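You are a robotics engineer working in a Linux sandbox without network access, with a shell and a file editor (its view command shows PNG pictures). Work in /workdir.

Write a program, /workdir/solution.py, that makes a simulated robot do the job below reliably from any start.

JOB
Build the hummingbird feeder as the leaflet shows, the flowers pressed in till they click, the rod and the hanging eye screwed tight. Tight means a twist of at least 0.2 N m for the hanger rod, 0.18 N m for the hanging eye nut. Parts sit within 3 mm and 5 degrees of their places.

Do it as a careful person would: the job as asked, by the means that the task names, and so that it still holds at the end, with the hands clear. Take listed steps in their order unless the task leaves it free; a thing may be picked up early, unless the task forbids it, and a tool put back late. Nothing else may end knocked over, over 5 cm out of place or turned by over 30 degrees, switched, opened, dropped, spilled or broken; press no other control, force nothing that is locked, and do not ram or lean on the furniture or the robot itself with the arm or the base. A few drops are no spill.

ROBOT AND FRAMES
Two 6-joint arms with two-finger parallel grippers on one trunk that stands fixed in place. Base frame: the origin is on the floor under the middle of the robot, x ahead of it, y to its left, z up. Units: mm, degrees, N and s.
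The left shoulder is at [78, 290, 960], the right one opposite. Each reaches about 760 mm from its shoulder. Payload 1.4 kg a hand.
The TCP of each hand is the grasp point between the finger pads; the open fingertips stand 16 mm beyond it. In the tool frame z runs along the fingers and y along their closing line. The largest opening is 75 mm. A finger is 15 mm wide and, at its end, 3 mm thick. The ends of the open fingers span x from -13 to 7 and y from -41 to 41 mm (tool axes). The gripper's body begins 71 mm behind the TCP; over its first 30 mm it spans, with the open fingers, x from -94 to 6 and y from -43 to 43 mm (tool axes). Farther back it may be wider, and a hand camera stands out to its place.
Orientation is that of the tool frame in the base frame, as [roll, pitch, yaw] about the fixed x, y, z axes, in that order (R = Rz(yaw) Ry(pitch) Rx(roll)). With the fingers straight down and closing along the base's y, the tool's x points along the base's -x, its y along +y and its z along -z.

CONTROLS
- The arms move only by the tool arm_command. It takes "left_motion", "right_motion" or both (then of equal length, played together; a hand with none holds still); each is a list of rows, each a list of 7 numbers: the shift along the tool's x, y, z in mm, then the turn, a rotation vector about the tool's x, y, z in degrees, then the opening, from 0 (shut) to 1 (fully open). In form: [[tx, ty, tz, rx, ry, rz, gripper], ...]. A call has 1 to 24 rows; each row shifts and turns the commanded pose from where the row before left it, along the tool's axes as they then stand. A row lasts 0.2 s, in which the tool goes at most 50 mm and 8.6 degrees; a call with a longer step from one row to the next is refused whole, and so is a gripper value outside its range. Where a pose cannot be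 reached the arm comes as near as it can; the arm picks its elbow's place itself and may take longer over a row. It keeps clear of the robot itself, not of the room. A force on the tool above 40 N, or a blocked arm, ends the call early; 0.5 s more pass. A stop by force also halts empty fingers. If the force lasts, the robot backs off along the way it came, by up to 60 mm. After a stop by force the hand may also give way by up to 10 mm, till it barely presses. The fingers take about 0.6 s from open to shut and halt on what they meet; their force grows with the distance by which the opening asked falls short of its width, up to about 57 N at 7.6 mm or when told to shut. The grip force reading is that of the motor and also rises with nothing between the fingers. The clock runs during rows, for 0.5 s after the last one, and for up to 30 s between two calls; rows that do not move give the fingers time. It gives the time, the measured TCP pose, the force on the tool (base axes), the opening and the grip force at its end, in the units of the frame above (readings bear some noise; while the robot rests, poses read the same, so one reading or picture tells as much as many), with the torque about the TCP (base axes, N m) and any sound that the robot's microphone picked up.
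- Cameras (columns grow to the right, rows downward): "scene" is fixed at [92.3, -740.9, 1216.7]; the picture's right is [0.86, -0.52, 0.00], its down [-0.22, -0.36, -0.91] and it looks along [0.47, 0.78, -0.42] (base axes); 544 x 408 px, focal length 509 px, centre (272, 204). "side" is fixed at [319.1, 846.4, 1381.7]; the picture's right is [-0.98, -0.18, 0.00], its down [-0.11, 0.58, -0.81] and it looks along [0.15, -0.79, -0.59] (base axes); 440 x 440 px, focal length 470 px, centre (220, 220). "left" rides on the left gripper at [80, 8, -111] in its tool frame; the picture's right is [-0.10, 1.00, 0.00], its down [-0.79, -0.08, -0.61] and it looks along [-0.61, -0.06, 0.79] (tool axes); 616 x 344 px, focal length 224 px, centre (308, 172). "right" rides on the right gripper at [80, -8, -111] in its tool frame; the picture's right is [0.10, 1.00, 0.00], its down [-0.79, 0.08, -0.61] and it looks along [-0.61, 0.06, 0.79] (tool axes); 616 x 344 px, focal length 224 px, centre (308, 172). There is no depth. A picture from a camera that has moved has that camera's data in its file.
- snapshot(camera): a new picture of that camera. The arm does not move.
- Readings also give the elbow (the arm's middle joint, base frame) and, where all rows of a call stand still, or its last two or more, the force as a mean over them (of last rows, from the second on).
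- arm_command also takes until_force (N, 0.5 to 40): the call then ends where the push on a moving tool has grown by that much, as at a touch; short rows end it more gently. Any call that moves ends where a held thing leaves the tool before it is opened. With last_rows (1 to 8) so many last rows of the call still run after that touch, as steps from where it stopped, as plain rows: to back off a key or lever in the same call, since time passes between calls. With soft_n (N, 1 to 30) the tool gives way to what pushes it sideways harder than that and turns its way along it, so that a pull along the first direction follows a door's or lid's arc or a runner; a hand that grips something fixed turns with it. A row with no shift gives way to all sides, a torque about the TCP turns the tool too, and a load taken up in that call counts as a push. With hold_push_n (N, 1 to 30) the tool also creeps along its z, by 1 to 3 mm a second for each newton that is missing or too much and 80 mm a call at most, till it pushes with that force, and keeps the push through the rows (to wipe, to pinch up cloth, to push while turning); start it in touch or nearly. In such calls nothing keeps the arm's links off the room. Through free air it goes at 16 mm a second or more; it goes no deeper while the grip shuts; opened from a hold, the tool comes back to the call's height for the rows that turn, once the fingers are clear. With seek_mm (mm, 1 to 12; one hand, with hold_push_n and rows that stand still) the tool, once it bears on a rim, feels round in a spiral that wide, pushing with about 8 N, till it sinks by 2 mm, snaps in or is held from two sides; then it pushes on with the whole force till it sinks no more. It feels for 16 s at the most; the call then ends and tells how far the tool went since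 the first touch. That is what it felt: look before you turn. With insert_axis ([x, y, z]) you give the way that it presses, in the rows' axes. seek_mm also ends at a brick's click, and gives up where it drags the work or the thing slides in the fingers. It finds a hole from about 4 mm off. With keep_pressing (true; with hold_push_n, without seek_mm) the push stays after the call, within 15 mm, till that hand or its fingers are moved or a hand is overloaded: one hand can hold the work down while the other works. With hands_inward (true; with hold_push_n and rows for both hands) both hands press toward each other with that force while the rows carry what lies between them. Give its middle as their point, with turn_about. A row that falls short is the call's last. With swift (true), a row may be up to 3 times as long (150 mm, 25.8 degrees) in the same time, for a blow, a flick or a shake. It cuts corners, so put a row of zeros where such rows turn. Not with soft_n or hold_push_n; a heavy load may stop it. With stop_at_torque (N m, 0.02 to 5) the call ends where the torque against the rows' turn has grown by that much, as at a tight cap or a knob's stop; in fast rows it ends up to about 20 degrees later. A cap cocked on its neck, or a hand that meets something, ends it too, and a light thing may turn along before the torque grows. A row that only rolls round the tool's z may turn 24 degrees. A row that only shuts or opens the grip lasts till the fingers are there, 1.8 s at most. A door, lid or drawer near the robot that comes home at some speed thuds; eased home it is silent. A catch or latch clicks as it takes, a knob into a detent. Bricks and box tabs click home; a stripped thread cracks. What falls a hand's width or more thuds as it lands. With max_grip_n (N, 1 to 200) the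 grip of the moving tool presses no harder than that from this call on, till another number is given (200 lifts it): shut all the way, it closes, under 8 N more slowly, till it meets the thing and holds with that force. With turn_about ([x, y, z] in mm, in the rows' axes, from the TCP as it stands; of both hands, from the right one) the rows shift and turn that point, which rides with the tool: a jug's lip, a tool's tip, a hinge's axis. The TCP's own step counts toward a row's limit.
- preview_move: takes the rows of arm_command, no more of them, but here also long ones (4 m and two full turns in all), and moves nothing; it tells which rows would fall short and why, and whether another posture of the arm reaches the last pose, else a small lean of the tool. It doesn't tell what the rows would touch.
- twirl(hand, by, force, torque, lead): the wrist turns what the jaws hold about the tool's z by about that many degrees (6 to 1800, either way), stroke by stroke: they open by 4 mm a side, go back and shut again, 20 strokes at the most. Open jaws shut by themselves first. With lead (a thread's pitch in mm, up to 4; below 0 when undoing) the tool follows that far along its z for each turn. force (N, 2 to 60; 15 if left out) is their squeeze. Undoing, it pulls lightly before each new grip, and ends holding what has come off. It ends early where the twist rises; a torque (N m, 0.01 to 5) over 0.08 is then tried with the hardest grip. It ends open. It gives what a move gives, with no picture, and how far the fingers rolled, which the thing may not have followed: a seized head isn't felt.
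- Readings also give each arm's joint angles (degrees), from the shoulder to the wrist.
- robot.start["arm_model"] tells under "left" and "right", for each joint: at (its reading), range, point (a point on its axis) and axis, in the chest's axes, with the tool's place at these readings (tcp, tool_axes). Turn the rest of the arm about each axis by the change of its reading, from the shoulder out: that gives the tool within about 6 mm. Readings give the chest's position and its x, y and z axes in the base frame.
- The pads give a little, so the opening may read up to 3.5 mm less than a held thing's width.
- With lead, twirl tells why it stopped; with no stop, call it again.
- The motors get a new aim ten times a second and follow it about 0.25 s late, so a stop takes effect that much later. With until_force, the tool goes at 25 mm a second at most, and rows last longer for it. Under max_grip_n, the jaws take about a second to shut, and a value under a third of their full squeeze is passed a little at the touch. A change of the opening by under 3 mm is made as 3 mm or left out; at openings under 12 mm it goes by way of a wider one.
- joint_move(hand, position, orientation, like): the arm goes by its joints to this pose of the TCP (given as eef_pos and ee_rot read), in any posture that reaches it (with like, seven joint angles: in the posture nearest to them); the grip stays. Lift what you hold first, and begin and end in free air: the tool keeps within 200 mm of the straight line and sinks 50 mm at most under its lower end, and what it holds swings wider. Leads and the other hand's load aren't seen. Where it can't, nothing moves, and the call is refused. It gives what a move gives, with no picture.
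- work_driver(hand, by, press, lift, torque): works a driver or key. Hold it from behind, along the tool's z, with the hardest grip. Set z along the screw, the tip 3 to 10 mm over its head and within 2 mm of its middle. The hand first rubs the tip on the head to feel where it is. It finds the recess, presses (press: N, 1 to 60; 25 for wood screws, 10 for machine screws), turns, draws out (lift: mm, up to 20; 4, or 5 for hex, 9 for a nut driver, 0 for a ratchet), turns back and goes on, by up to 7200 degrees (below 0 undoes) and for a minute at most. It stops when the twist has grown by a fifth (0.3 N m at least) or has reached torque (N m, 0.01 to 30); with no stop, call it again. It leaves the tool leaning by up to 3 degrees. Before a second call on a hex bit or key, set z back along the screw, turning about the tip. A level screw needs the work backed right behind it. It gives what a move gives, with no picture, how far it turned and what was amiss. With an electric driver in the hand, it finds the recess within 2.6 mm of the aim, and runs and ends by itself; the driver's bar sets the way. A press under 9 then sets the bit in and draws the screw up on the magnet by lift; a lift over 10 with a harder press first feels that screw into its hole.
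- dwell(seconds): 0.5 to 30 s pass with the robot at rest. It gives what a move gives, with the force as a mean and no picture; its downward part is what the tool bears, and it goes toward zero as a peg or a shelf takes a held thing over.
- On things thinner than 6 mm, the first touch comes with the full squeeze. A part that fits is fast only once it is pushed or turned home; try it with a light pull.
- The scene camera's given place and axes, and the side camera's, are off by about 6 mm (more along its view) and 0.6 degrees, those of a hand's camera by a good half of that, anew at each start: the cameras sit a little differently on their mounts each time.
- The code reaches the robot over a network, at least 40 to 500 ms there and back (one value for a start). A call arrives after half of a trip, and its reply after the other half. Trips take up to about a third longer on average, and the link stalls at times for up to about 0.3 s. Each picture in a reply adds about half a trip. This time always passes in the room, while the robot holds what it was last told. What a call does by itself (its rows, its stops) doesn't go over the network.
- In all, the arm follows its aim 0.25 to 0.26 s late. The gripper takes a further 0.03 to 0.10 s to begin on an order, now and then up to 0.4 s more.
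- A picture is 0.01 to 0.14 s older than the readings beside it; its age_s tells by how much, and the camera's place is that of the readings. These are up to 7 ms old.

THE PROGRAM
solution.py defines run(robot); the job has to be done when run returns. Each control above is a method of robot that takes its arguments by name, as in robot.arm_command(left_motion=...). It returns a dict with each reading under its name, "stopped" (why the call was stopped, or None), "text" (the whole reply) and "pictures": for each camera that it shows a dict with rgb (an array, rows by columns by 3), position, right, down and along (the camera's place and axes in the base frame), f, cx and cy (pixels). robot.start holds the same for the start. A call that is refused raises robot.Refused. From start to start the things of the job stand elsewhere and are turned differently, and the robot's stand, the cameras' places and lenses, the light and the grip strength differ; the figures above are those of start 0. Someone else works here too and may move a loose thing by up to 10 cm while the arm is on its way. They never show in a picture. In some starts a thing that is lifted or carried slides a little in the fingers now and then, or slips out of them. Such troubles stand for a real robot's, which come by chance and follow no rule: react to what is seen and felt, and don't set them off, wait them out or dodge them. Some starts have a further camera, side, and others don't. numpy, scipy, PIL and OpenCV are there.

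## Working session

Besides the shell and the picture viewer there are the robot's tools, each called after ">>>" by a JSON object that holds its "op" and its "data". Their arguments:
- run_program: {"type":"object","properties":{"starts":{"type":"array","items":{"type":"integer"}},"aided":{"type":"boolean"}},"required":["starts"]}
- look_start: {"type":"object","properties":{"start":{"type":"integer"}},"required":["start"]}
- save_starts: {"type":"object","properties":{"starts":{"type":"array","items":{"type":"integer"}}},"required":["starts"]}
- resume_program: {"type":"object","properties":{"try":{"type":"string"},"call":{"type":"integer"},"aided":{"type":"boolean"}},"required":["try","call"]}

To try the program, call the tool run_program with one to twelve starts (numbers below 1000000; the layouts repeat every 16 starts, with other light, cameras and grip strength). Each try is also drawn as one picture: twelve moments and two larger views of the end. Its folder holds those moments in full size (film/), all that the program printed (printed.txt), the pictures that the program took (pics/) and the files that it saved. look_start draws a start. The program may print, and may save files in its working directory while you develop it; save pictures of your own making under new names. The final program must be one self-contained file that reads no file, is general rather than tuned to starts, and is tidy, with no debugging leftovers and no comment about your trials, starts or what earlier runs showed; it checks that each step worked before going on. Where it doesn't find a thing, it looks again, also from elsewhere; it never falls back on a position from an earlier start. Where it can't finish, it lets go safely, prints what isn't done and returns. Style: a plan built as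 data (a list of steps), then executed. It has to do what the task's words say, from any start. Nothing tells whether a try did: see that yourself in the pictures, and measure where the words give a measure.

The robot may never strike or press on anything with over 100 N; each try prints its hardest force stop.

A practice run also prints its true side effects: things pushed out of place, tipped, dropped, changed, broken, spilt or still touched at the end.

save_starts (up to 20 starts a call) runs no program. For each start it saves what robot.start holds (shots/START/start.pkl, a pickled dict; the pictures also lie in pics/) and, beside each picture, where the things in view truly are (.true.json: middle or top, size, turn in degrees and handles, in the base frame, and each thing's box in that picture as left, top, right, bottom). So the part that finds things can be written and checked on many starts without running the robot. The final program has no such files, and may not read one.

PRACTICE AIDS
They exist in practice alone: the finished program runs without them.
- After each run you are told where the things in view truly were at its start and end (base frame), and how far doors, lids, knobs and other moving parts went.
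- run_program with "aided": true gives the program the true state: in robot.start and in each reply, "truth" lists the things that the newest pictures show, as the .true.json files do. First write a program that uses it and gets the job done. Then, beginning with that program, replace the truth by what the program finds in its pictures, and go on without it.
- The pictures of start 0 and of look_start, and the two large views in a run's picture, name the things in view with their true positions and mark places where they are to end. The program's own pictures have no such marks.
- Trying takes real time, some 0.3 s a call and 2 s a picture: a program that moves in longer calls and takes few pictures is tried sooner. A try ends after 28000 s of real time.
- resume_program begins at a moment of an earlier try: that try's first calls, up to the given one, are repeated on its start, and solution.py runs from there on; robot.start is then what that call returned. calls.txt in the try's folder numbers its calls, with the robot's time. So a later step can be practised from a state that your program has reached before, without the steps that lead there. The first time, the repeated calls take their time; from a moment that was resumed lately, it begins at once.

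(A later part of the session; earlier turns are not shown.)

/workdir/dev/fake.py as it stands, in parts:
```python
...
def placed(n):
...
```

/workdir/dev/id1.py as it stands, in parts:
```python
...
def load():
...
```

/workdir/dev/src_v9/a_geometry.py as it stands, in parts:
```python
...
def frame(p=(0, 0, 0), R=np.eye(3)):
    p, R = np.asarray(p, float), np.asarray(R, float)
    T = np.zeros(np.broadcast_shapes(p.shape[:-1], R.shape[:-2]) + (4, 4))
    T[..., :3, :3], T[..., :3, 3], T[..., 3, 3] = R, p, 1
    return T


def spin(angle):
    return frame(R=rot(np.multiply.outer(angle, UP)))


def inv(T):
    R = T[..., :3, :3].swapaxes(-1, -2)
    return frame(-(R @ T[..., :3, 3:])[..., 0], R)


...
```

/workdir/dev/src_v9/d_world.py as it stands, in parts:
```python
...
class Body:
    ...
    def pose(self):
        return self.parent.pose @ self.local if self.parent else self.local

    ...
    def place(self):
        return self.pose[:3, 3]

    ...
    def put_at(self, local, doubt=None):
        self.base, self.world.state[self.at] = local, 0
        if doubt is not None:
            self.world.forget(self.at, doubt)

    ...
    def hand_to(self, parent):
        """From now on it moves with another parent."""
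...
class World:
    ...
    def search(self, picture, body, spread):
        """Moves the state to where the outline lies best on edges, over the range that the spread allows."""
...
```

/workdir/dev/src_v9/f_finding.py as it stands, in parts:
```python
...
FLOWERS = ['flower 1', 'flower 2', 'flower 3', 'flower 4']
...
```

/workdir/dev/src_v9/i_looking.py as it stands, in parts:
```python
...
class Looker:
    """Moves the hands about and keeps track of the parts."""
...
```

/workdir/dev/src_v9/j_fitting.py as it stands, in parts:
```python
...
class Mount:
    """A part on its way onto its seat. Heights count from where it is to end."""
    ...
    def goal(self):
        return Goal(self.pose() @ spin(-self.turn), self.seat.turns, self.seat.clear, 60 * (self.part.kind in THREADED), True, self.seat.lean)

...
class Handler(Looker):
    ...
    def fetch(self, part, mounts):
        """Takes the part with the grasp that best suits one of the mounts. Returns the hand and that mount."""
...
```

```bash
cd /workdir/dev; cat src/h_grasps.py; cat rp.py
```

```text
# ---------------------------------------------------------------- choosing grasps

# Where on its axis a part is held and how wide it is there, how low the fingertips may go, how far the TCP stays
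# back, how hard the fingers press, every how many degrees the part offers them a grip, and how far the TCP lies beside it.
Hold = namedtuple('Hold', 'height width floor depth force every beside', defaults=[15, 1.5])
HOLDS = {'cover': Hold(21, 25.6, 11.5, 4, 35), 'ring': Hold(10, 37.2, 2.5, 4, 30), 'flower': Hold(22, 30.5, 13.5, 5, 42, 60, 3.5),
         'rod': Hold(106, 5.6, 84, 0, 40), 'roof': Hold(35, 26.8, 26.5, 4, 35), 'cup': Hold(16, 51.5, 3, 3, 20),
         'nut': Hold(8, 26, 2, 8, 40), 'basin': Hold(64, 6.6, 58.3, 4, 57)}
STEM_HOLD = Hold(9, 16, -np.inf, 12, 25, beside=0)
SHAFT_HOLD = Hold(45, 7.6, 24, 0, 40)
ANY_HOLD = Hold(12, 46, 3, 4, 20, beside=0)

# How uncertain a hand's camera is about the distance of a small part in that hand, and how much it usually errs.
MISJUDGED = {'flower': (1.5, -1.8), 'nut': (1.5, 0.0)}
AZIMUTHS = np.arange(24) * 15.0

# A part is set down at pose, turned by one of turns; it comes from rise above, and is then screwed on by twist.
# A firm goal needs the grip that the part offers. The fingers should not lean by more than lean; to spare them
# that, the part may be left tilted by as much as it rights itself.
Goal = namedtuple('Goal', 'pose turns rise twist firm lean rights', defaults=[0, False, 90, 0])
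Grasp = namedtuple('Grasp', 'cost hand hold tool turn opening')


def upright(pose):
    return angle(pose[:3, 2], UP) < 30


def on_its_head(pose):
    return angle(pose[:3, 2], UP) > 150


def hold_for(part, pose, goal):
    """A flower on its head is held by its stem, and a rod that is to stay lying near its heavy end."""
    if on_its_head(pose):
        return STEM_HOLD
    return SHAFT_HOLD if part.kind == 'rod' and not upright(goal.pose) else HOLDS[part.kind]


def footprint(part, pose):
    """The point of the table right under the middle of a part."""
    return np.append(put(pose, part.shape.middle)[:2], put(pose, part.shape.cloud)[:, 2].min())


def tip_height(poses, opening=0.0):
    return put(poses, [(x, y, TIP) for x in (6.4, -5.5) for y in (opening / 2, -opening / 2)])[..., 2].min(-1)


def grips(hold, pitches, first=0.0):
    """Tool poses in the part's frame, by azimuth and pitch, each as deep as the fingertips may go."""
    poses = frame(hold.height * UP, pointing(first + AZIMUTHS[:, None], pitches[None, :])) @ frame((hold.beside, 0, 0))
    depth = np.clip((hold.floor - tip_height(poses)) / np.maximum(-poses[..., 2, 2], 0.3), hold.depth, 12.5)
    return poses @ frame(-depth[..., None] * UP)


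def strain(hand, poses, *further):
    """A cost for each tool pose, infinite unless the arm reaches it and the further poses that belong to it."""
    cost, down = np.full(poses.shape[:-2], np.inf), poses[..., 2, 2] < 0.1
    if down.any():
        q, room = hand.reach(poses[down])
        for pose in further:
            good = room > 3
            if good.any():
                room[good] = np.minimum(room[good], hand.reach(pose[down][good])[1])
        lean = angle(poses[down][:, :3, 2], -UP)
        cost[down] = np.where(room > 3, 3.5 * ramp(room, 18, 3) ** 2 + (lean / 35) ** 2 + (q[:, 5] / 110) ** 2 + ((q[:, 4] - 90) / 50) ** 2, np.inf)
    return cost


def placing_strain(hand, goal, tools):
    poses = goal.pose @ tools
    return strain(hand, poses, raised(poses, goal.rise), *([goal.pose @ spin(-goal.twist) @ tools] if goal.twist else []))


def crowding(hand, pose, points, width, floor, own=()):
    """A cost for how near the gripper comes to things, at the pose and on its way there."""
    near, low = hand.clearance(pose @ frame(np.outer((0, -15, -35), UP)), points, width)
    palm = min(put(pose, block.corners)[:, 2].min() for block in PALM + FINGER[2:]) - hand.world.board
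    if len(own) and hand.clearance(pose[None], own, width)[0][0] < 1 or near.min() < 2.5 or low[0] < floor + 1.5 or palm < 8:
        return np.inf
    return 3 * ramp(near.min(), 10, 2.5) ** 2 + 2 * ramp(palm, 25, 8) ** 2


def spared(pitch, goal):
    """By how much a part that rights itself is left tilted, so that the gripper stays clear of the table."""
    return np.clip(pitch - np.clip(pitch, -30, 40), -goal.rights, goal.rights)


def best_grasp(hand, part, hold, pose, goal, others):
    """The best way for a hand to take the part from the pose to the goal, clear of the points in others."""
    floor = put(pose, part.shape.cloud)[:, 2].min()
    pitches = np.arange(-30, 61, 7.5) if upright(pose) else np.arange(-130, 131, 7.5) + 180 * on_its_head(pose)
    tools = grips(hold, pitches, 0 if upright(pose) else heading(pose[2, :3]))
    shallower = np.clip(floor + 2.5 - tip_height(pose @ tools, hold.width + 22), 0, 11)
    tools = tools @ frame(-shallower[..., None] * UP)
    taking, take = pose @ tools, np.full(tools.shape[:2], np.inf)
    askew = AZIMUTHS[:, None] % (hold.every if upright(pose) or on_its_head(pose) else 180) > 0
    offered = ~(askew & goal.firm) & (np.abs(taking[..., 2, 1]) < 0.55)
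    take[offered] = strain(hand, taking[offered], raised(taking[offered], 35))
    take += 3 * askew + (shallower / 2.5) ** 2 + hand.failures(taking) ** 2
    if np.isinf(take.min()):
        return None
    place, steps = np.full(take.shape, np.inf), np.round(np.asarray(goal.turns) / 15).astype(int)
    useful = np.any([np.roll(np.isfinite(take), step, 0) for step in steps], 0)
    placed = grips(hold, pitches - spared(pitches, goal)) if goal.rights else tools
    place[useful] = placing_strain(hand, goal, placed[useful])
    place += ((pitches - 12) / 45) ** 2 * upright(goal.pose) + (np.maximum(pitches - goal.lean, 0) / 4) ** 2
    place += (spared(pitches, goal) / 20) ** 2
    costs = take[:, None] + place[(np.arange(24)[:, None] + steps) % 24]
    own = put(pose, part.shape.cloud[norm(part.shape.cloud[:, :2]) > hold.width / 2 + 3])
    openings, fetching, leaving, best = ((min(OPEN, hold.width + 20), 0), (hold.width + 11, 2.2)), {}, {}, None
    for index in np.argsort(costs, axis=None)[:1500]:
        i, k, j = np.unravel_index(index, costs.shape)
        cost, n = costs[i, k, j], (i + steps[k]) % 24
        if not np.isfinite(cost) or best and cost > best.cost - 0.1:
            break
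        if (i, j) not in fetching:
            fetching[i, j] = min((crowding(hand, taking[i, j], others, width, floor, own) + extra, width) for width, extra in openings)
        if np.isfinite(fetching[i, j][0]) and (n, j) not in leaving:
            leaving[n, j] = crowding(hand, goal.pose @ placed[n, j], others, hold.width + 8, hand.world.board - BOARD)
        cost += fetching[i, j][0] + leaving.get((n, j), 0)
        if np.isfinite(cost) and (best is None or cost < best.cost):
            best = Grasp(cost, hand, hold, tools[i, j], goal.turns[k], fetching[i, j][1])
    return best


def righted(hand, goal):
    """The held part's pose in the tool once it has righted itself."""
    local = hand.held.local
    return moved(local, np.eye(6)[4] * -spared(heading(-local[[2, 0], 2]), goal))


def best_turn(hand, goal):
    """The turn at which the hand best sets down what it holds, as that now sits between its fingers."""
    tools, others = spin(np.array(goal.turns)) @ inv(righted(hand, goal)), hand.obstacles(arms=False)
    costs = [cost + min(5, crowding(hand, goal.pose @ tool, others, hand.width + 8, hand.world.board - BOARD)) if cost < np.inf else cost
             for cost, tool in zip(placing_strain(hand, goal, tools), tools)]
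    return goal.turns[np.argmin(costs)] if min(costs) < np.inf else None
from dv import *
import re,os
np.set_printoptions(precision=1,suppress=True,linewidth=200)
def segs(run,kind):
    """(first snapshot before the grasp, end) for each insertion"""
    o=[];t=None
    for l in open(f'/workdir/runs/{run}/log.txt'):
        m=re.match(r'\[(\d+) ',l)
        if not m: continue
        n=int(m[1])
        if f'took {kind}' in l: t=n
        elif t and (' dipped ' in l): 
            if not o or o[-1][0]!=t: o.append([t,n])
        elif ' took ' in l: t=None
    return o
def cut(run,kind):
    f=f'/tmp/seg_{run}_{kind}.pkl'
    if not os.path.exists(f):
        S=segs(run,kind); out=[[] for _ in S]
        for e in entries(run):
            for k,(a,b) in enumerate(S):
                if a<=e[1]<=b: out[k].append(e if e[1]==a else e[:4]+(None,))
        pickle.dump(out,open(f,'wb'))
    return pickle.load(open(f,'rb'))
def play(seg,other=True,keep=None,bias=(0,0),loose=None):
    b=loads(seg[0][4]); hand=b.left if b.left.held else b.right; part=hand.held; Q=[]; b.world.forget(hand.misjudged,*bias)
    if loose: part.loosen(loose)
    for e in seg:
        if e[0]=='arm_command':
            for a in b.hands: a.read(e[3])
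        elif e[2]['camera']!='scene':
            h=getattr(b,e[2]['camera'])
            if h is hand or other:
                p=Picture(h.camera,e[3]['pictures'][h.side]); b.study(p,b.built()); seen=b.study(p,[part]); Q.append((h is hand,bool(seen)))
                if keep is not None: keep[h is hand]=p
        else:
            m=min([Mount(part,k) for k in range(4)] if part.kind=='flower' else [Mount(part)],key=lambda m:m.aside); T=e[3]['truth']; B=[t for t in T if t['name']==NAME['basin']][0]['centre']
            mid=put(part.pose,part.shape.middle)-put(b.basin.pose,b.basin.shape.middle)
            t=min([t for t in T if t['name']==NAME[part.kind]],key=lambda t:norm(np.subtract(t['centre'],B)-mid))
            d=mid-np.subtract(t['centre'],B); x=unit(hand.pose[:3,0]*[1,1,0]); Q=np.array(Q)
            return b,np.array([d@x,d@np.cross(UP,x),d[2],m.tilt,t['tilt'],Q[~Q[:,0],1].sum()])
def allsegs(kind,starts=(0,3,4,6,7,11),r='016'):
    return [(s,g) for s in starts for g in cut(f'{r}_start{s}',kind)]
```

View /workdir/runs/026_start433/film.png

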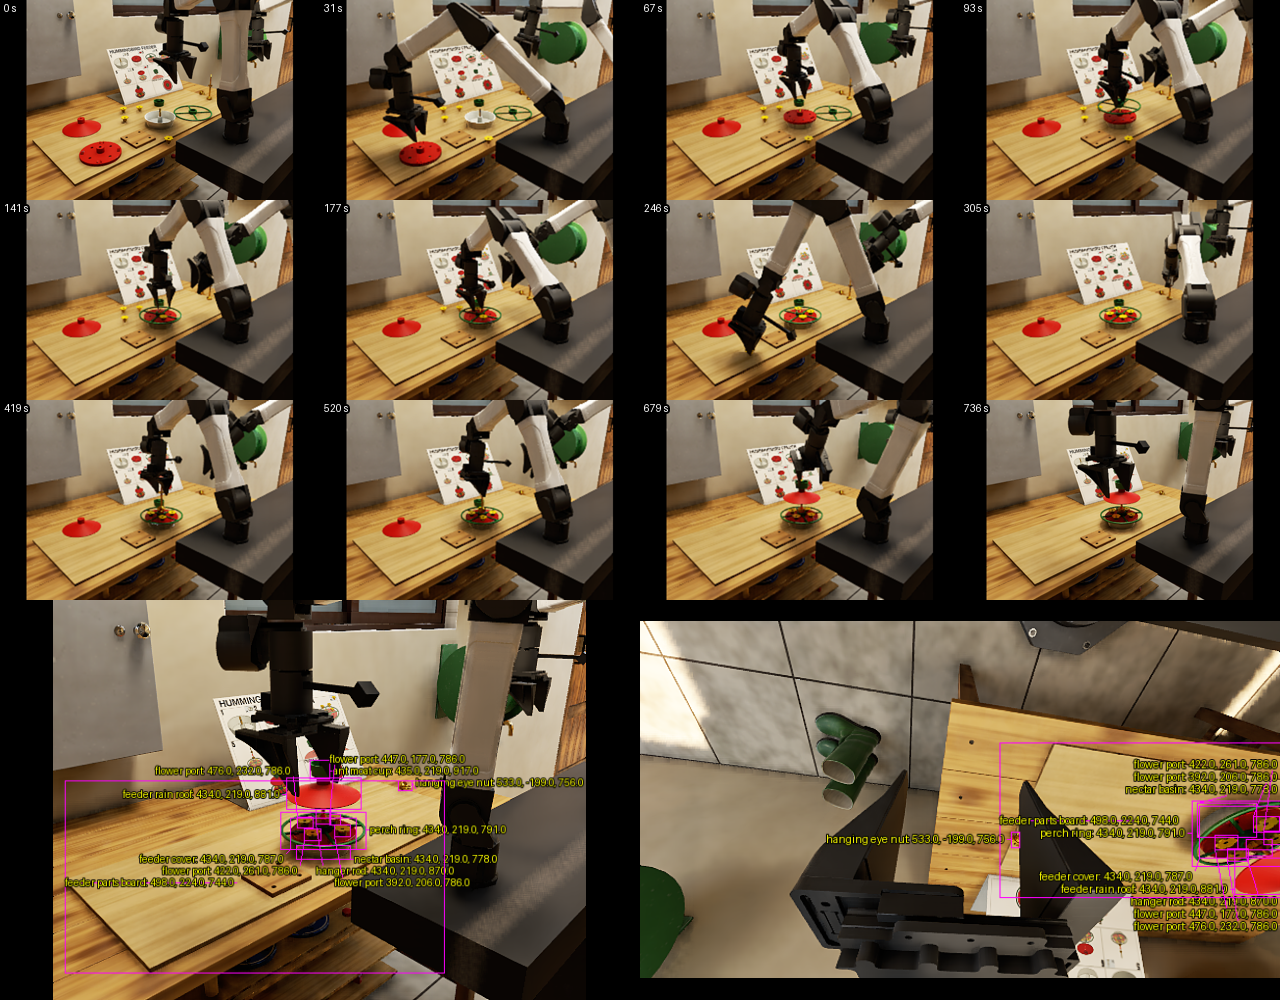

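```bash
cd /workdir/dev; cat fake.py; cat mc.py; cat e7.py; ls ../runs/026_start433/pics | tail -8; cat ../runs/026_start433/pics/$(ls ../runs/026_start433/pics | grep json | tail -1)
```

```text
from dv import *
import traceback,core
Looker.trace=Hand.trace=core._tr
class Fake:
    Refused=RuntimeError
    def __init__(s,n):
        s.start=pickle.load(open(f'/workdir/shots/{n}/start.pkl','rb')); s.k={h:Chain(s.start,h) for h in ('left','right')}; s.q={h:k.zero.copy() for h,k in s.k.items()}; s.T={h:k.tool for h,k in s.k.items()}; s.c=dict(s.q); s.t=0; s.w={h:75. for h in s.k}; s.b=None
    def reading(s):
        r=dict(time=s.t,stopped=None,text='',truth=[])
        for h,k in s.k.items():
            T=k.links(s.q[h])[0]; r.update({h+'_eef_pos':T[:3,3],h+'_ee_rot':Rotation.from_matrix(T[:3,:3]).as_euler('xyz',degrees=True),h+'_joint angles':np.insert(s.q[h],2,0),h+'_grip_width':s.w[h],h+'_contact_force':[0,0,0],h+'_ft_torque':[0,0,0],h+'_finger_force':0})
        return r
    def arm_command(s,**kw):
        for h,k in s.k.items():
            for row in kw.get(h+'_motion',[]):
                assert norm(np.array(row[:3]))<(150 if kw.get('swift') else 50) and norm(np.array(row[3:6]))<(25.8 if kw.get('swift') else 8.6),row
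                s.T[h]=s.T[h]@frame(row[:3],rot(row[3:6])); s.c[h]=k.solve(s.T[h],s.c[h])[0]; L=k.loads(s.q[h]); f=FRICTION[0]+FRICTION[1]*abs(L)
                s.q[h]=np.clip(s.q[h],s.c[h]-SAG*L-f,s.c[h]-SAG*L+f); s.t+=.2; s.w[h]=row[6]*75
        s.t+=.7; return s.reading()
    def snapshot(s,camera): s.t+=.3; return dict(text='',pictures={camera:s.start['pictures'][camera]})
def placed(n):
    F=Fake(n); b=Builder(F); th=truth(n); fl=[t for t in th if t['name']==NAME['flower']]
    for name,p in b.parts.items():
        ts=fl[int(name[-1])-1:][:1] if p.kind=='flower' else [t for t in th if t['name']==NAME[p.kind]]
        if not ts: continue
        t=ts[0]; R=rot(t['yaw']*UP)@rot((t['tilt'],0,0))
        for k,P in pickle.load(open('/workdir/dev/layouts.pkl','rb'))[n].items():
            if k.split()[0]==p.kind!='nut' and norm(put(P,p.shape.middle)-t['centre'])<12 and abs(angle(P[:3,2],UP)-t['tilt'])<10: R=P[:3,:3]
        p.put_at(frame(t['centre']-R@p.shape.middle,R),[1]*6); p.known=True
    return F,b
def dry(n,path,show=False):
    """runs an experiment on the kinematic fake, without pictures"""
    import core,os
    F,b=placed(n); os.makedirs(f'/tmp/fake/start{n}',exist_ok=True); os.chdir(f'/tmp/fake/start{n}'); g=vars(core); g['START']=n; exec(open('/workdir/dev/'+path).read(),g)
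    R=Rec(F); R.b=b; b.robot=R; t0=time.process_time()
    for h in b.hands: h.robot=R
    for p in b.parts.values(): p.sure=True
    K=type(b); K.study=lambda s,pic,parts:{p:.8 for p in parts if p.known}
    def ov(s,h,wanted=None):
        h.picture()
        for p in s.world.things(): p.sure=True
    K.overview=ov; World.track=lambda *a,**k:.8; World.turn_to_fit=lambda *a:0.; Rec.mark=lambda s,name:s.say('CHECKPOINT',name)
    sf=Hand.set_fingers
    def set_fingers(s,w,force=None):
        if w==0:
            d,w=min([(norm(put(p.pose,H[p.kind].height*UP)-s.pose[:3,3]),H[p.kind].width-1) for p in b.world.things() for H in (HOLDS,KNOBS) if p.kind in H])
        return sf(s,w,force)
    Hand.set_fingers=set_fingers; Hand.lead_for=lambda s,q,f,point=None:np.zeros(6)
    pr=Hand.press
    def press(s,point,force): pr(s,point,force); s.sounds+='snap'*int(force>20)
    Hand.press=press; Hand.twist=property(lambda s:.4*any(p.fitted and p.kind in THREADED and Mount(p).height<.6 and norm(put(p.pose,KNOBS[p.kind].height*UP)-s.pose[:3,3])<15 for p in b.world.things()))
    def most(s):
        J=s.chain.jacobian(s.q)[1]; lag=J@(-J[2]/np.radians(1000)/STIFFNESS); return min(105/norm(lag[:3]),18/norm(lag[3:]))
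    Hand.most_push=most
    st=K.start_thread
    def start_thread(s,h,m):
        pose=h.pose; st(s,h,m); h.line(raised(h.pose,pose[2,3]-h.pose[2,3])); return True
    K.start_thread=start_thread
    g['fresh']=lambda robot:(R,b); g['resume']=lambda robot,path:(R,b); g['run'](F)
    t=open('log.txt').read(); L=t.split('\n')
    return '\n'.join(l for l in L if show and '      .' not in l or any(k in l for k in KEYS))+('\n'+t[-500:] if 'Traceback' in t and 'gave up' not in t else '')+f'\n== {n} {F.t:.0f}s cpu {time.process_time()-t0:.0f}'
KEYS=os.environ.get('KEYS','TROUBLE,relay,stroke ').split(',')
def _d(n): return dry(int(n),sys.argv[1],n.startswith('0') and len(n)>1)
if __name__=='__main__':
    from multiprocessing import Pool
    with Pool(2,maxtasksperchild=1) as P:
        for o in P.imap(_d,sys.argv[2:]): sys.stdout.write(o+'\n')
"""planner Monte Carlo: mc.py kind count [seed]; a part is displaced by up to 100 mm from where a real run had it just before its fetch"""
from dv import *
import os,time
from multiprocessing import Pool
CK={'cover':'1','ring':'3','flower':'7','rod':'9','roof':'11','cup':'12','nut':'13'}
def scene(kind,seed):
    rng=np.random.default_rng(seed); runs=sorted(glob.glob('/workdir/runs/01[89]_start*/ck_%s.pkl'%CK[kind])); f=runs[seed%len(runs)]
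    b=loads(pickle.load(open(f,'rb'))[1]); b.attempt=0; s=int(f.split('start')[1].split('/')[0])
    part=[p for p in b.parts.values() if p.kind==kind and not p.fitted]; part=part[rng.integers(len(part))]
    if not part.known or part.parent: return None
    B=[t for t in truth(s) if 'board' in t['name']]; bx,by=(B[0]['centre'][:2] if B else (520,100))
    others=b.left.obstacles(skip=[part],arms=False); others=others[others[:,2]<b.world.board+70]; p0=part.place
    for _ in range(200):
        st=STANCES[kind][rng.integers(len(STANCES[kind]))]; xy=p0[:2]+rng.uniform(20,100)*around(rng.uniform(0,360))[:2]
        T=frame((*xy,b.world.board+st.lift),rot(rng.uniform(0,360)*UP)@rot((st.tilt,0,0))); c=put(T,part.shape.cloud)
        if bx-190<xy[0]<bx+200 and abs(xy[1]-by)<450 and norm(others[:,None,:2]-c[None,::2,:2]).min()>12: break
    else: return None
    part.put_at(T); return b,part,st,s
def one(a):
    kind,seed=a; r=scene(kind,seed)
    if r is None: return None
    b,part,st,s=r; log=[]; t0=time.process_time(); K=type(b); p0=part.place; h0=heading(part.pose[:3,2])
    K.locate=lambda s,p:None
    def take(s,p,g): s.g=g; log.append(f'{g.hand.side[0]}{g.cost:.0f}')
    def set_down(s,h,goal): part.put_at(goal.pose@spin(s.g.turn))
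    K.take,K.set_down=take,set_down
    if hasattr(K,'drag'):
        def drag(s,hand,p,pose,shift): log.append('DRAG'); p.put_at(frame(shift)@p.pose)
        K.drag=drag
    mounts=[Mount(part,k) for k in b.free_ports] if kind=='flower' else [Mount(part)]; ok=False
    for k in range(2):
        try: b.fetch(part,mounts); ok=True; break
        except Trouble: log.append('!')
    return ok,f"{seed}(L{s%16}) t{st.tilt} ({p0[0]:.0f},{p0[1]:.0f}) h{h0:.0f} r{b.stretch(p0):.0f} {' '.join(log)} {time.process_time()-t0:.0f}s",b.g.cost if ok else 0,len(log),time.process_time()-t0
def show1(a):
    o=one(a)
    if o: open('/tmp/mc.log','a').write(f'{a[0]} {o[0]} {o[1]}\n')
    return o
if __name__=='__main__':
    for kind in sys.argv[1].split(','):
        with Pool(2) as P: O=[o for o in P.imap_unordered(show1,[(kind,i) for i in (range(int(sys.argv[2])) if len(sys.argv)<4 else map(int,sys.argv[3].split(',')))],1) if o]
        print(kind,len(O),'failed',sum(not o[0] for o in O),'awkward',sum(o[2]>12 for o in O),'takes',np.bincount([o[3] for o in O if o[0]]),'cpu',np.mean([o[4] for o in O]).round(1))
        for o in O:
            if not o[0] or o[2]>12 or len(sys.argv)>3: print('   ','ok' if o[0] else 'FAIL',o[1])
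LIMIT=13500
def _print(*a): R0.say('TROUBLE',*a,'' if sys.exc_info()[0] in (Trouble,None) else traceback.format_exc()); os.path.exists('trouble.pkl') or open('trouble.pkl','wb').write(dumps(R0.b))
def run(robot):
    global R0
    R0,b=fresh(robot); globals()['print']=_print
    try:
        for i,step in enumerate(PLAN):
            if 'flower' in step.text and START in SKIP: continue
            ok=carry_out(b,step); R0.mark(f'{i}'); R0.say('STEP',step.text,ok)
            if not ok and step.needed and 'flower' not in step.text: return
        b.clear_hands(); R0.say('DONE')
    except (Exception,Timeout): R0.say(traceback.format_exc())
SKIP=()
510_left.json
510_left.png
512_left.json
512_left.png
519_left.json
519_left.png
521_left.json
521_left.png
{"position": [464.4, 167.4, 1007.0], "right": [0.3721, 0.9253, 0.0728], "down": [0.298, -0.1935, 0.9348], "along": [0.879, -0.3261, -0.3478], "f": 223.5, "cx": 308.0, "cy": 172.0, "age_s": 0.038}
```

```bash
cd /workdir/dev; cat > n1.py <<'E'
from fake import *
def scene(n,basin,nut=None,homes=('cover','ring','roof')):
    F,b=placed(n); P=b.parts
    for k in homes: b.homes[P[k]]=P[k].place
    b.basin.put_at(frame((*basin,b.basin.place[2])))
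    for name in ('cover','ring','rod','roof','cup'):
        P[name].hand_to(b.basin); P[name].put_at(inv(b.basin.pose)@Mount(P[name]).pose()); P[name].fitted=True
    for i,name in enumerate(FLOWERS):
        P[name].hand_to(b.basin); P[name].put_at(inv(b.basin.pose)@Mount(P[name],i).pose()); P[name].fitted=True
    return b
def plan(b):
    part=b.parts['nut']; log=[]; K=type(b); K.locate=lambda s,p:None
    def take(s,p,g): s.g=g; log.append(f'{g.hand.side[0]}{g.cost:.1f}')
    def set_down(s,h,goal): part.put_at(goal.pose@spin(s.g.turn)); log.append(str(part.place.round()))
    K.take,K.set_down=take,set_down
    try: b.fetch(part,[Mount(part)])
    except Trouble as e: log.append('!')
    return log
if __name__=='__main__':
    Looker.trace=lambda *a,**k:None
    for n,ba in ((1,(434,219)),(10,(495,219))):
        for homes in (('cover','ring','roof'),('cover','roof')):
            b=scene(n,ba,homes=homes); t=time.time(); print(n,homes,b.parts['nut'].place.round(),plan(b),time.time()-t)
E
python3 n1.py; sed -n 1,200p src/d_world.py
```

```text
1 ('cover', 'ring', 'roof') [ 552. -204.  756.] ['r6.4', '[390.  68. 744.]', 'l2.3'] 3.841132402420044
1 ('cover', 'roof') [ 552. -204.  756.] ['l16.2', '[409. 488. 744.]', 'l2.3'] 2.90104079246521
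10 ('cover', 'ring', 'roof') [ 569. -237.  747.] ['r11.7', '[433. -72. 744.]', 'l2.5'] 4.378926753997803
10 ('cover', 'roof') [ 569. -237.  747.] ['!'] 11.578619003295898


# ---------------------------------------------------------------- what is where

Fit = namedtuple('Fit', 'state rows misses quality count')


class Body:
    """A camera or a part: an uncertain pose in the frame of its parent (None: the room)."""

    def __init__(self, world, parent, base, doubt, kind=None):
        self.world, self.parent, self.base, self.kind = world, parent, base, kind
        self.at = world.unknowns(doubt)
        self.known = self.sure = self.fitted = self.level = False

    @property
    def shape(self):
        return SHAPES[self.kind]

    @property
    def local(self):
        return moved(self.base, self.world.state[self.at])

    @property
    def pose(self):
        return self.parent.pose @ self.local if self.parent else self.local

    @property
    def place(self):
        return self.pose[:3, 3]

    @property
    def carried(self):
        return isinstance(self.parent, Arm) or self.parent is not None and self.parent.carried

    @property
    def cloud(self):
        """Points on the part and on what is mounted on it, in its own frame."""
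        return np.concatenate([self.shape.cloud] + [put(part.local, part.cloud) for part in self.world.things() if part.parent is self])

    def jacobian(self):
        above = self.parent.pose if self.parent else np.eye(4)
        J = lever(self.place - above[:3, 3]) @ self.parent.jacobian() if self.parent else np.zeros((6, len(self.world.state)))
        J[:, self.at] += np.kron(np.eye(2), above[:3, :3])
        return J

    def leeway(self):
        """How far it may move by itself for each unknown: slide on the table, slip in the fingers or settle on its seat."""
        if self.fitted:
            return self.parent.leeway()
        give = np.zeros(len(self.world.state))
        give[self.at] = (1, 0.15, 1, 0.6, 1.5, 0.6) if self.carried else 1 if self.parent else (1, 1, 0.15, 0.1, 0.1, 1)
        return give

    def put_at(self, local, doubt=None):
        self.base, self.world.state[self.at] = local, 0
        if doubt is not None:
            self.world.forget(self.at, doubt)

    def loosen(self, doubt):
        self.world.spread[self.at, self.at] += np.square(doubt)

    def hand_to(self, parent):
        """From now on it moves with another parent."""
        pose, J = self.pose, self.jacobian()
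        self.parent = parent
        self.put_at(inv(parent.pose) @ pose if parent else pose)
        now = self.jacobian()
        own, now[:, self.at] = now[:, self.at].copy(), 0
        F = np.eye(len(self.world.state))
        F[self.at] = own.T @ (J - now)
        self.world.spread = F @ self.world.spread @ F.T


class World:
    """A Kalman filter over the errors of the arms, the mounts of the cameras and the poses of the parts."""

    def __init__(self):
        self.state, self.spread, self.arms, self.parts = np.zeros(0), np.zeros((0, 0)), [], {}
        self.table, self.leads = self.unknowns([12.0], [735.0]), []

    def unknowns(self, doubt, guess=0.0):
        at = len(self.state) + np.arange(len(doubt))
        self.state, self.spread = np.r_[self.state, guess + np.zeros(len(at))], np.pad(self.spread, (0, len(at)))
        self.spread[at, at] = np.square(doubt)
        return at

    @property
    def board(self):
        return self.state[self.table[0]] + BOARD

    def things(self):
        return [part for part in self.parts.values() if part.known]

    def forget(self, at, doubt, guess=0.0):
        self.state[at] = guess
        self.spread[at] = self.spread[:, at] = 0
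        self.spread[at, at] = np.square(doubt)

    def gain(self, rows, spread):
        return np.linalg.solve(rows @ spread @ rows.T + np.eye(len(rows)), rows @ spread).T

    def learn(self, rows, misses):
        """Takes in that rows times the change of the state should be misses, give or take 1."""
        K = self.gain(rows, self.spread)
        self.state = self.state + K @ misses
        self.spread = self.spread - K @ rows @ self.spread
        self.spread = (self.spread + self.spread.T) / 2

    def surprise(self, rows, misses, spread=None):
        spread = self.spread if spread is None else spread
        return misses @ np.linalg.solve(rows @ spread @ rows.T + np.eye(len(rows)), misses)

    def seen_from(self, camera, body):
        """The body's pose in the camera's axes, and how that changes with the state."""
        eye, pose, arm = camera.pose, body.pose, camera.parent
        G = np.kron(np.eye(2), eye[:3, :3].T) @ (body.jacobian() - lever(pose[:3, 3] - eye[:3, 3]) @ camera.jacobian())
        sight = unit(inv(camera.local)[:3, 3]) * (body is arm.held)
        G[:3, arm.misjudged] = sight
        return frame(sight * self.state[arm.misjudged]) @ inv(eye) @ pose, G

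    def past_parts(self, eye, points, skip):
        """Which of the points no part but skip hides from the eye."""
        clear, sight = np.ones(len(points), bool), unit(points - eye)
        for part in self.things():
            pose = part.pose
            if part is not skip and norm(np.cross(put(pose, part.shape.middle) - eye, sight)).min() < part.shape.size:
                back = inv(pose)
                clear &= ~hidden(part.shape.solid, put(back, eye), put(back, points))
        return clear

    def in_sight(self, eye, points, skip):
        """Which of the points no gripper and no other part hides from the eye."""
        clear = self.past_parts(eye, points, skip)
        for arm in self.arms if not isinstance(skip, Arm) else ():
            for pose, block in arm.blocks():
                back = inv(pose)
                clear &= ~block.hides(put(back, eye), put(back, points), 1.2)
        return clear

    def outline(self, picture, body, step):
        """The body's contours that the picture should show, a point every step pixels."""
        eye, pose = picture.camera.pose, body.pose
        local = put(inv(pose), eye[:3, 3])
        contours = finger_contours(body.width) if isinstance(body, Arm) else body.shape.contours
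        P, T, O, looks = whole_outline(contours, local, step / picture.f)
        keep = picture.within(put(inv(eye) @ pose, P))
        if keep.any():
            keep &= self.in_sight(eye[:3, 3], put(pose, P + 0.5 * O), body)
            if not isinstance(body, Arm):
                keep &= ~hidden(body.shape.solid, local, P + 0.8 * O + 1.5 * unit(local - P))
        return Outline(P[keep], T[keep], O[keep], looks[keep]), keep.mean()

    def search(self, picture, body, spread):
        """Moves the state to where the outline lies best on edges, over the range that the spread allows."""
        C, G = self.seen_from(picture.camera, body)
        outline, _ = self.outline(picture, body, 4)
        if len(outline.points) < 6:
            return 0
        middle = outline.points.mean(0)
        p = put(C, middle)
        J = picture.f / p[2] * np.c_[np.eye(2), -p[:2] / p[2]]
        carry = (lever(p - C[:3, 3]) @ G)[:3]
        S = J @ carry @ spread @ carry.T @ J.T
        reach = np.clip(2.5 * np.sqrt(np.diag(S)), 1, 70)
        stride = max(1.0, np.sqrt(reach.prod()) / 14)
        grid = np.stack(np.meshgrid(*(np.arange(-(r // stride), r // stride + 1) * stride for r in reach)), -1).reshape(-1, 2)
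        K = spread @ carry.T @ J.T @ np.linalg.inv(S + 1e-6 * np.eye(2))
        thinned = Outline(*(x[::len(outline.points) // 70 + 1] for x in outline))
        score = picture.scores(C, thinned, grid @ (carry @ K).T, max(1.4, 0.7 * stride))
        self.state = self.state + K @ grid[(score * (1 - 0.1 * norm(grid / reach) ** 2)).argmax()]
        return reach.max()

    def refine(self, picture, body, start, spread, reaches):
        """Draws the outline onto the edges near it; start and spread tell what was believed before."""
        for i, reach in enumerate(reaches):
            if i == 0 or reach != reaches[i - 1]:
                outline, _ = self.outline(picture, body, 3.5 if reach > 2 else 2.5)
            if len(outline.points) < 8:
                return None
            C, G = self.seen_from(picture.camera, body)
            P, pixel, normal = picture.normals(C, outline)
            offset, match, lit = picture.edges(pixel, normal, outline.looks, reach)
            pull = picture.f / P[:, 2:] * np.c_[normal, -(normal * P[:, :2]).sum(1) / P[:, 2]]
            J = np.c_[pull, np.radians(np.cross(P - C[:3, 3], pull)), np.ones(len(P))]
            middle, scale = P.mean(0), max(0.003, 0.25 / norm(pixel - pixel.mean(0)).mean())
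            floor = np.diag(np.repeat([0.1 + 0.15 * middle[2] / picture.f, 0.4], 3)) ** 2
            floor[:3, :3] += np.outer(middle, middle) * scale ** 2
            floor = lever(C[:3, 3] - middle) @ floor @ lever(C[:3, 3] - middle).T
            sure, left = min(1, 30 / (match.sum() + 1e-6)) / (0.15 * reach) ** 2, offset
            for _ in range(3):
                weight = match * sure / (1 + (left / (0.3 * reach)) ** 2)
                H, g = J.T @ (weight[:, None] * J), J.T @ (weight * offset)
                H[6, 6] += 1 / 0.25 ** 2
                values, vectors = np.linalg.eigh(H[:6, :6] - np.outer(H[:6, 6], H[6, :6]) / H[6, 6])
                values = np.sqrt(np.maximum(values, 1e-9))
                A = (vectors * values).T
                soften = np.linalg.inv(np.linalg.cholesky(np.eye(6) + A @ floor @ A.T))
                rows = soften @ A @ G
                misses = soften @ (vectors.T @ (g[:6] - H[:6, 6] * g[6] / H[6, 6]) / values) + rows @ (self.state - start)
```

```bash
cd /workdir/runs; for s in 433 426; do echo == $s; tail -60 026_start$s/calls.txt | awk '{printf "%s:%s:%s ", $1,$2,substr($4,1,4)}'; echo; python3 - <<E
import json,glob,re,numpy as np
fs=sorted(glob.glob('026_start$s/pics/*.json'),key=lambda f:int(re.search(r'/(\d+)_',f[12:])[1]))
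print(len(fs))
for f in fs[-(22 if $s==433 else 32):]:
    d=json.load(open(f)); p=np.array(d['position']); a=np.array(d['along']); dn=np.array(d['down']); v=a-0.42*dn; t=(750-p[2])/v[2]
    print(f.split('/')[-1],p,(p+t*v).round()[:2])
E
done
```

```text
== 433
416:604.1:snap 417:604.2:snap 418:606.1:arm_ 419:606.2:snap 420:606.3:snap 421:608.4:arm_ 422:608.5:snap 423:608.6:snap 424:611.2:arm_ 425:613.4:arm_ 426:614.8:arm_ 427:617.2:arm_ 428:617.2:snap 429:617.3:snap 430:621.4:arm_ 431:621.5:snap 432:629.8:arm_ 433:630.8:arm_ 434:634.0:arm_ 435:637.4:arm_ 436:639.6:arm_ 437:639.7:snap 438:643.6:arm_ 439:643.7:snap 440:654.9:arm_ 441:655.9:arm_ 442:658.9:arm_ 443:660.3:arm_ 444:663.5:arm_ 445:663.6:snap 446:667.5:arm_ 447:667.5:snap 448:671.2:arm_ 449:672.2:arm_ 450:675.4:arm_ 451:676.7:arm_ 452:679.2:arm_ 453:679.2:snap 454:683.1:arm_ 455:683.1:snap 456:686.9:arm_ 457:687.9:arm_ 458:690.9:arm_ 459:692.2:arm_ 460:695.3:arm_ 461:695.4:snap 462:699.4:arm_ 463:699.4:snap 464:710.0:arm_ 465:711.0:arm_ 466:713.9:arm_ 467:715.3:arm_ 468:718.1:arm_ 469:718.2:snap 470:722.1:arm_ 471:722.1:snap 472:730.5:arm_ 473:731.5:arm_ 474:734.5:arm_ 475:735.9:arm_ 
196
456_left.json [473.2 108.8 850.7] [563.  93.]
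459_left.json [ 316.8  262.5 1034.2] [554. 186.]
460_right.json [341.   -7.9 926.5] [ 674. 1013.]
462_left.json [ 316.2  264.8 1025.7] [551. 191.]
463_right.json [340.8  -7.8 926.3] [ 672. 1010.]
465_left.json [ 316.8  267.4 1026.1] [552. 190.]
466_right.json [340.7  -7.7 926.1] [ 670. 1006.]
469_left.json [ 320.   266.5 1015. ] [525. 198.]
470_right.json [341.9  -5.9 927. ] [ 703. 1100.]
475_left.json [ 296.7  270.2 1018.1] [527. 198.]
476_right.json [340.9  -5.9 925.6] [ 688. 1066.]
478_left.json [ 485.7  183.8 1016.7] [779. 105.]
484_left.json [ 275.7  402.3 1005.4] [443. 204.]
487_left.json [ 473.9  179.  1005. ] [730. 105.]
493_left.json [212.  137.6 998.8] [480. 258.]
495_left.json [ 478.   166.2 1015.1] [763.  73.]
502_left.json [ 223.4  338.1 1002.7] [456. 219.]
504_left.json [473.4 165.  991.2] [717.  85.]
510_left.json [ 195.5  215.6 1001.6] [474. 237.]
512_left.json [474.1 165.1 995.3] [722.  85.]
519_left.json [ 201.7  278.2 1002.5] [467. 224.]
521_left.json [ 464.4  167.4 1007. ] [726.  82.]
== 426
496:712.3:snap 497:723.6:arm_ 498:724.5:arm_ 499:727.5:arm_ 500:728.9:arm_ 501:731.3:arm_ 502:731.4:snap 503:734.7:arm_ 504:734.8:snap 505:746.1:arm_ 506:747.0:arm_ 507:750.0:arm_ 508:751.4:arm_ 509:754.4:arm_ 510:754.5:snap 511:757.6:arm_ 512:757.6:snap 513:769.4:arm_ 514:770.5:arm_ 515:773.5:arm_ 516:774.9:arm_ 517:777.5:arm_ 518:777.5:snap 519:780.8:arm_ 520:780.9:snap 521:785.0:arm_ 522:786.0:arm_ 523:789.0:arm_ 524:790.4:arm_ 525:793.2:arm_ 526:793.3:snap 527:797.4:arm_ 528:797.4:snap 529:803.9:arm_ 530:804.0:snap 531:804.1:snap 532:805.6:arm_ 533:806.8:arm_ 534:809.5:arm_ 535:812.7:arm_ 536:815.4:arm_ 537:815.4:snap 538:818.6:arm_ 539:818.7:snap 540:825.7:arm_ 541:825.8:snap 542:828.2:arm_ 543:828.2:snap 544:830.3:arm_ 545:832.1:arm_ 546:833.6:arm_ 547:835.2:arm_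 548:836.8:arm_ 549:837.9:arm_ 550:839.3:arm_ 551:840.3:arm_ 552:841.5:arm_ 553:843.8:arm_ 554:846.4:arm_ 555:849.4:arm_ 
224
499_left.json [ 362.5  132.4 1004.1] [645. 116.]
501_left.json [495.8 100.9 833.2] [631. 105.]
503_left.json [504.2 103.  800.4] [585. 106.]
508_left.json [514.6 102.1 814.6] [620. 106.]
510_left.json [303.2 444.  812.1] [383. 495.]
516_left.json [337.2 464.1 967.6] [413. 511.]
518_left.json [303.5 443.3 884.9] [383. 494.]
520_left.json [309.6 448.8 854.4] [370. 488.]
525_left.json [320.  455.7 867.9] [390. 501.]
529_left.json [ 386.1  249.6 1053.4] [595. 201.]
530_right.json [397.   -8.7 923.9] [778. 908.]
532_left.json [ 382.8  250.9 1043.9] [585. 206.]
533_right.json [397.2  -8.4 924.1] [781. 915.]
535_left.json [ 385.6  250.3 1032.4] [565. 210.]
536_right.json [397.3  -8.2 924.2] [782. 919.]
541_left.json [ 366.5  253.7 1039.8] [567. 213.]
542_right.json [397.6  -7.1 924.3] [788. 933.]
545_left.json [ 479.   195.9 1018.6] [762. 120.]
552_left.json [ 370.   360.3 1054.9] [498. 210.]
554_left.json [ 478.8  183.  1015.4] [754.  98.]
560_left.json [ 321.4  145.9 1054. ] [518. 242.]
562_left.json [ 479.7  181.3 1015.8] [767.  94.]
569_left.json [ 328.8  306.3 1055.7] [505. 215.]
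571_left.json [ 475.7  186.6 1015.5] [745. 103.]
577_left.json [ 307.7  211.  1054.3] [515. 229.]
579_right.json [ 477.6 -249.3  972.1] [ 592. -186.]
581_right.json [541.9 -69.8 871.3] [ 589. -177.]
582_right.json [541.9 -69.8 871.3] [ 589. -177.]
589_left.json [ 311.8  260.6 1055.7] [512. 220.]
591_right.json [ 450.3 -257.7  944.6] [ 617. -224.]
593_right.json [448.7 -93.8 826.3] [ 541. -181.]
595_right.json [ 469.  -106.5  796. ] [ 525. -162.]
```

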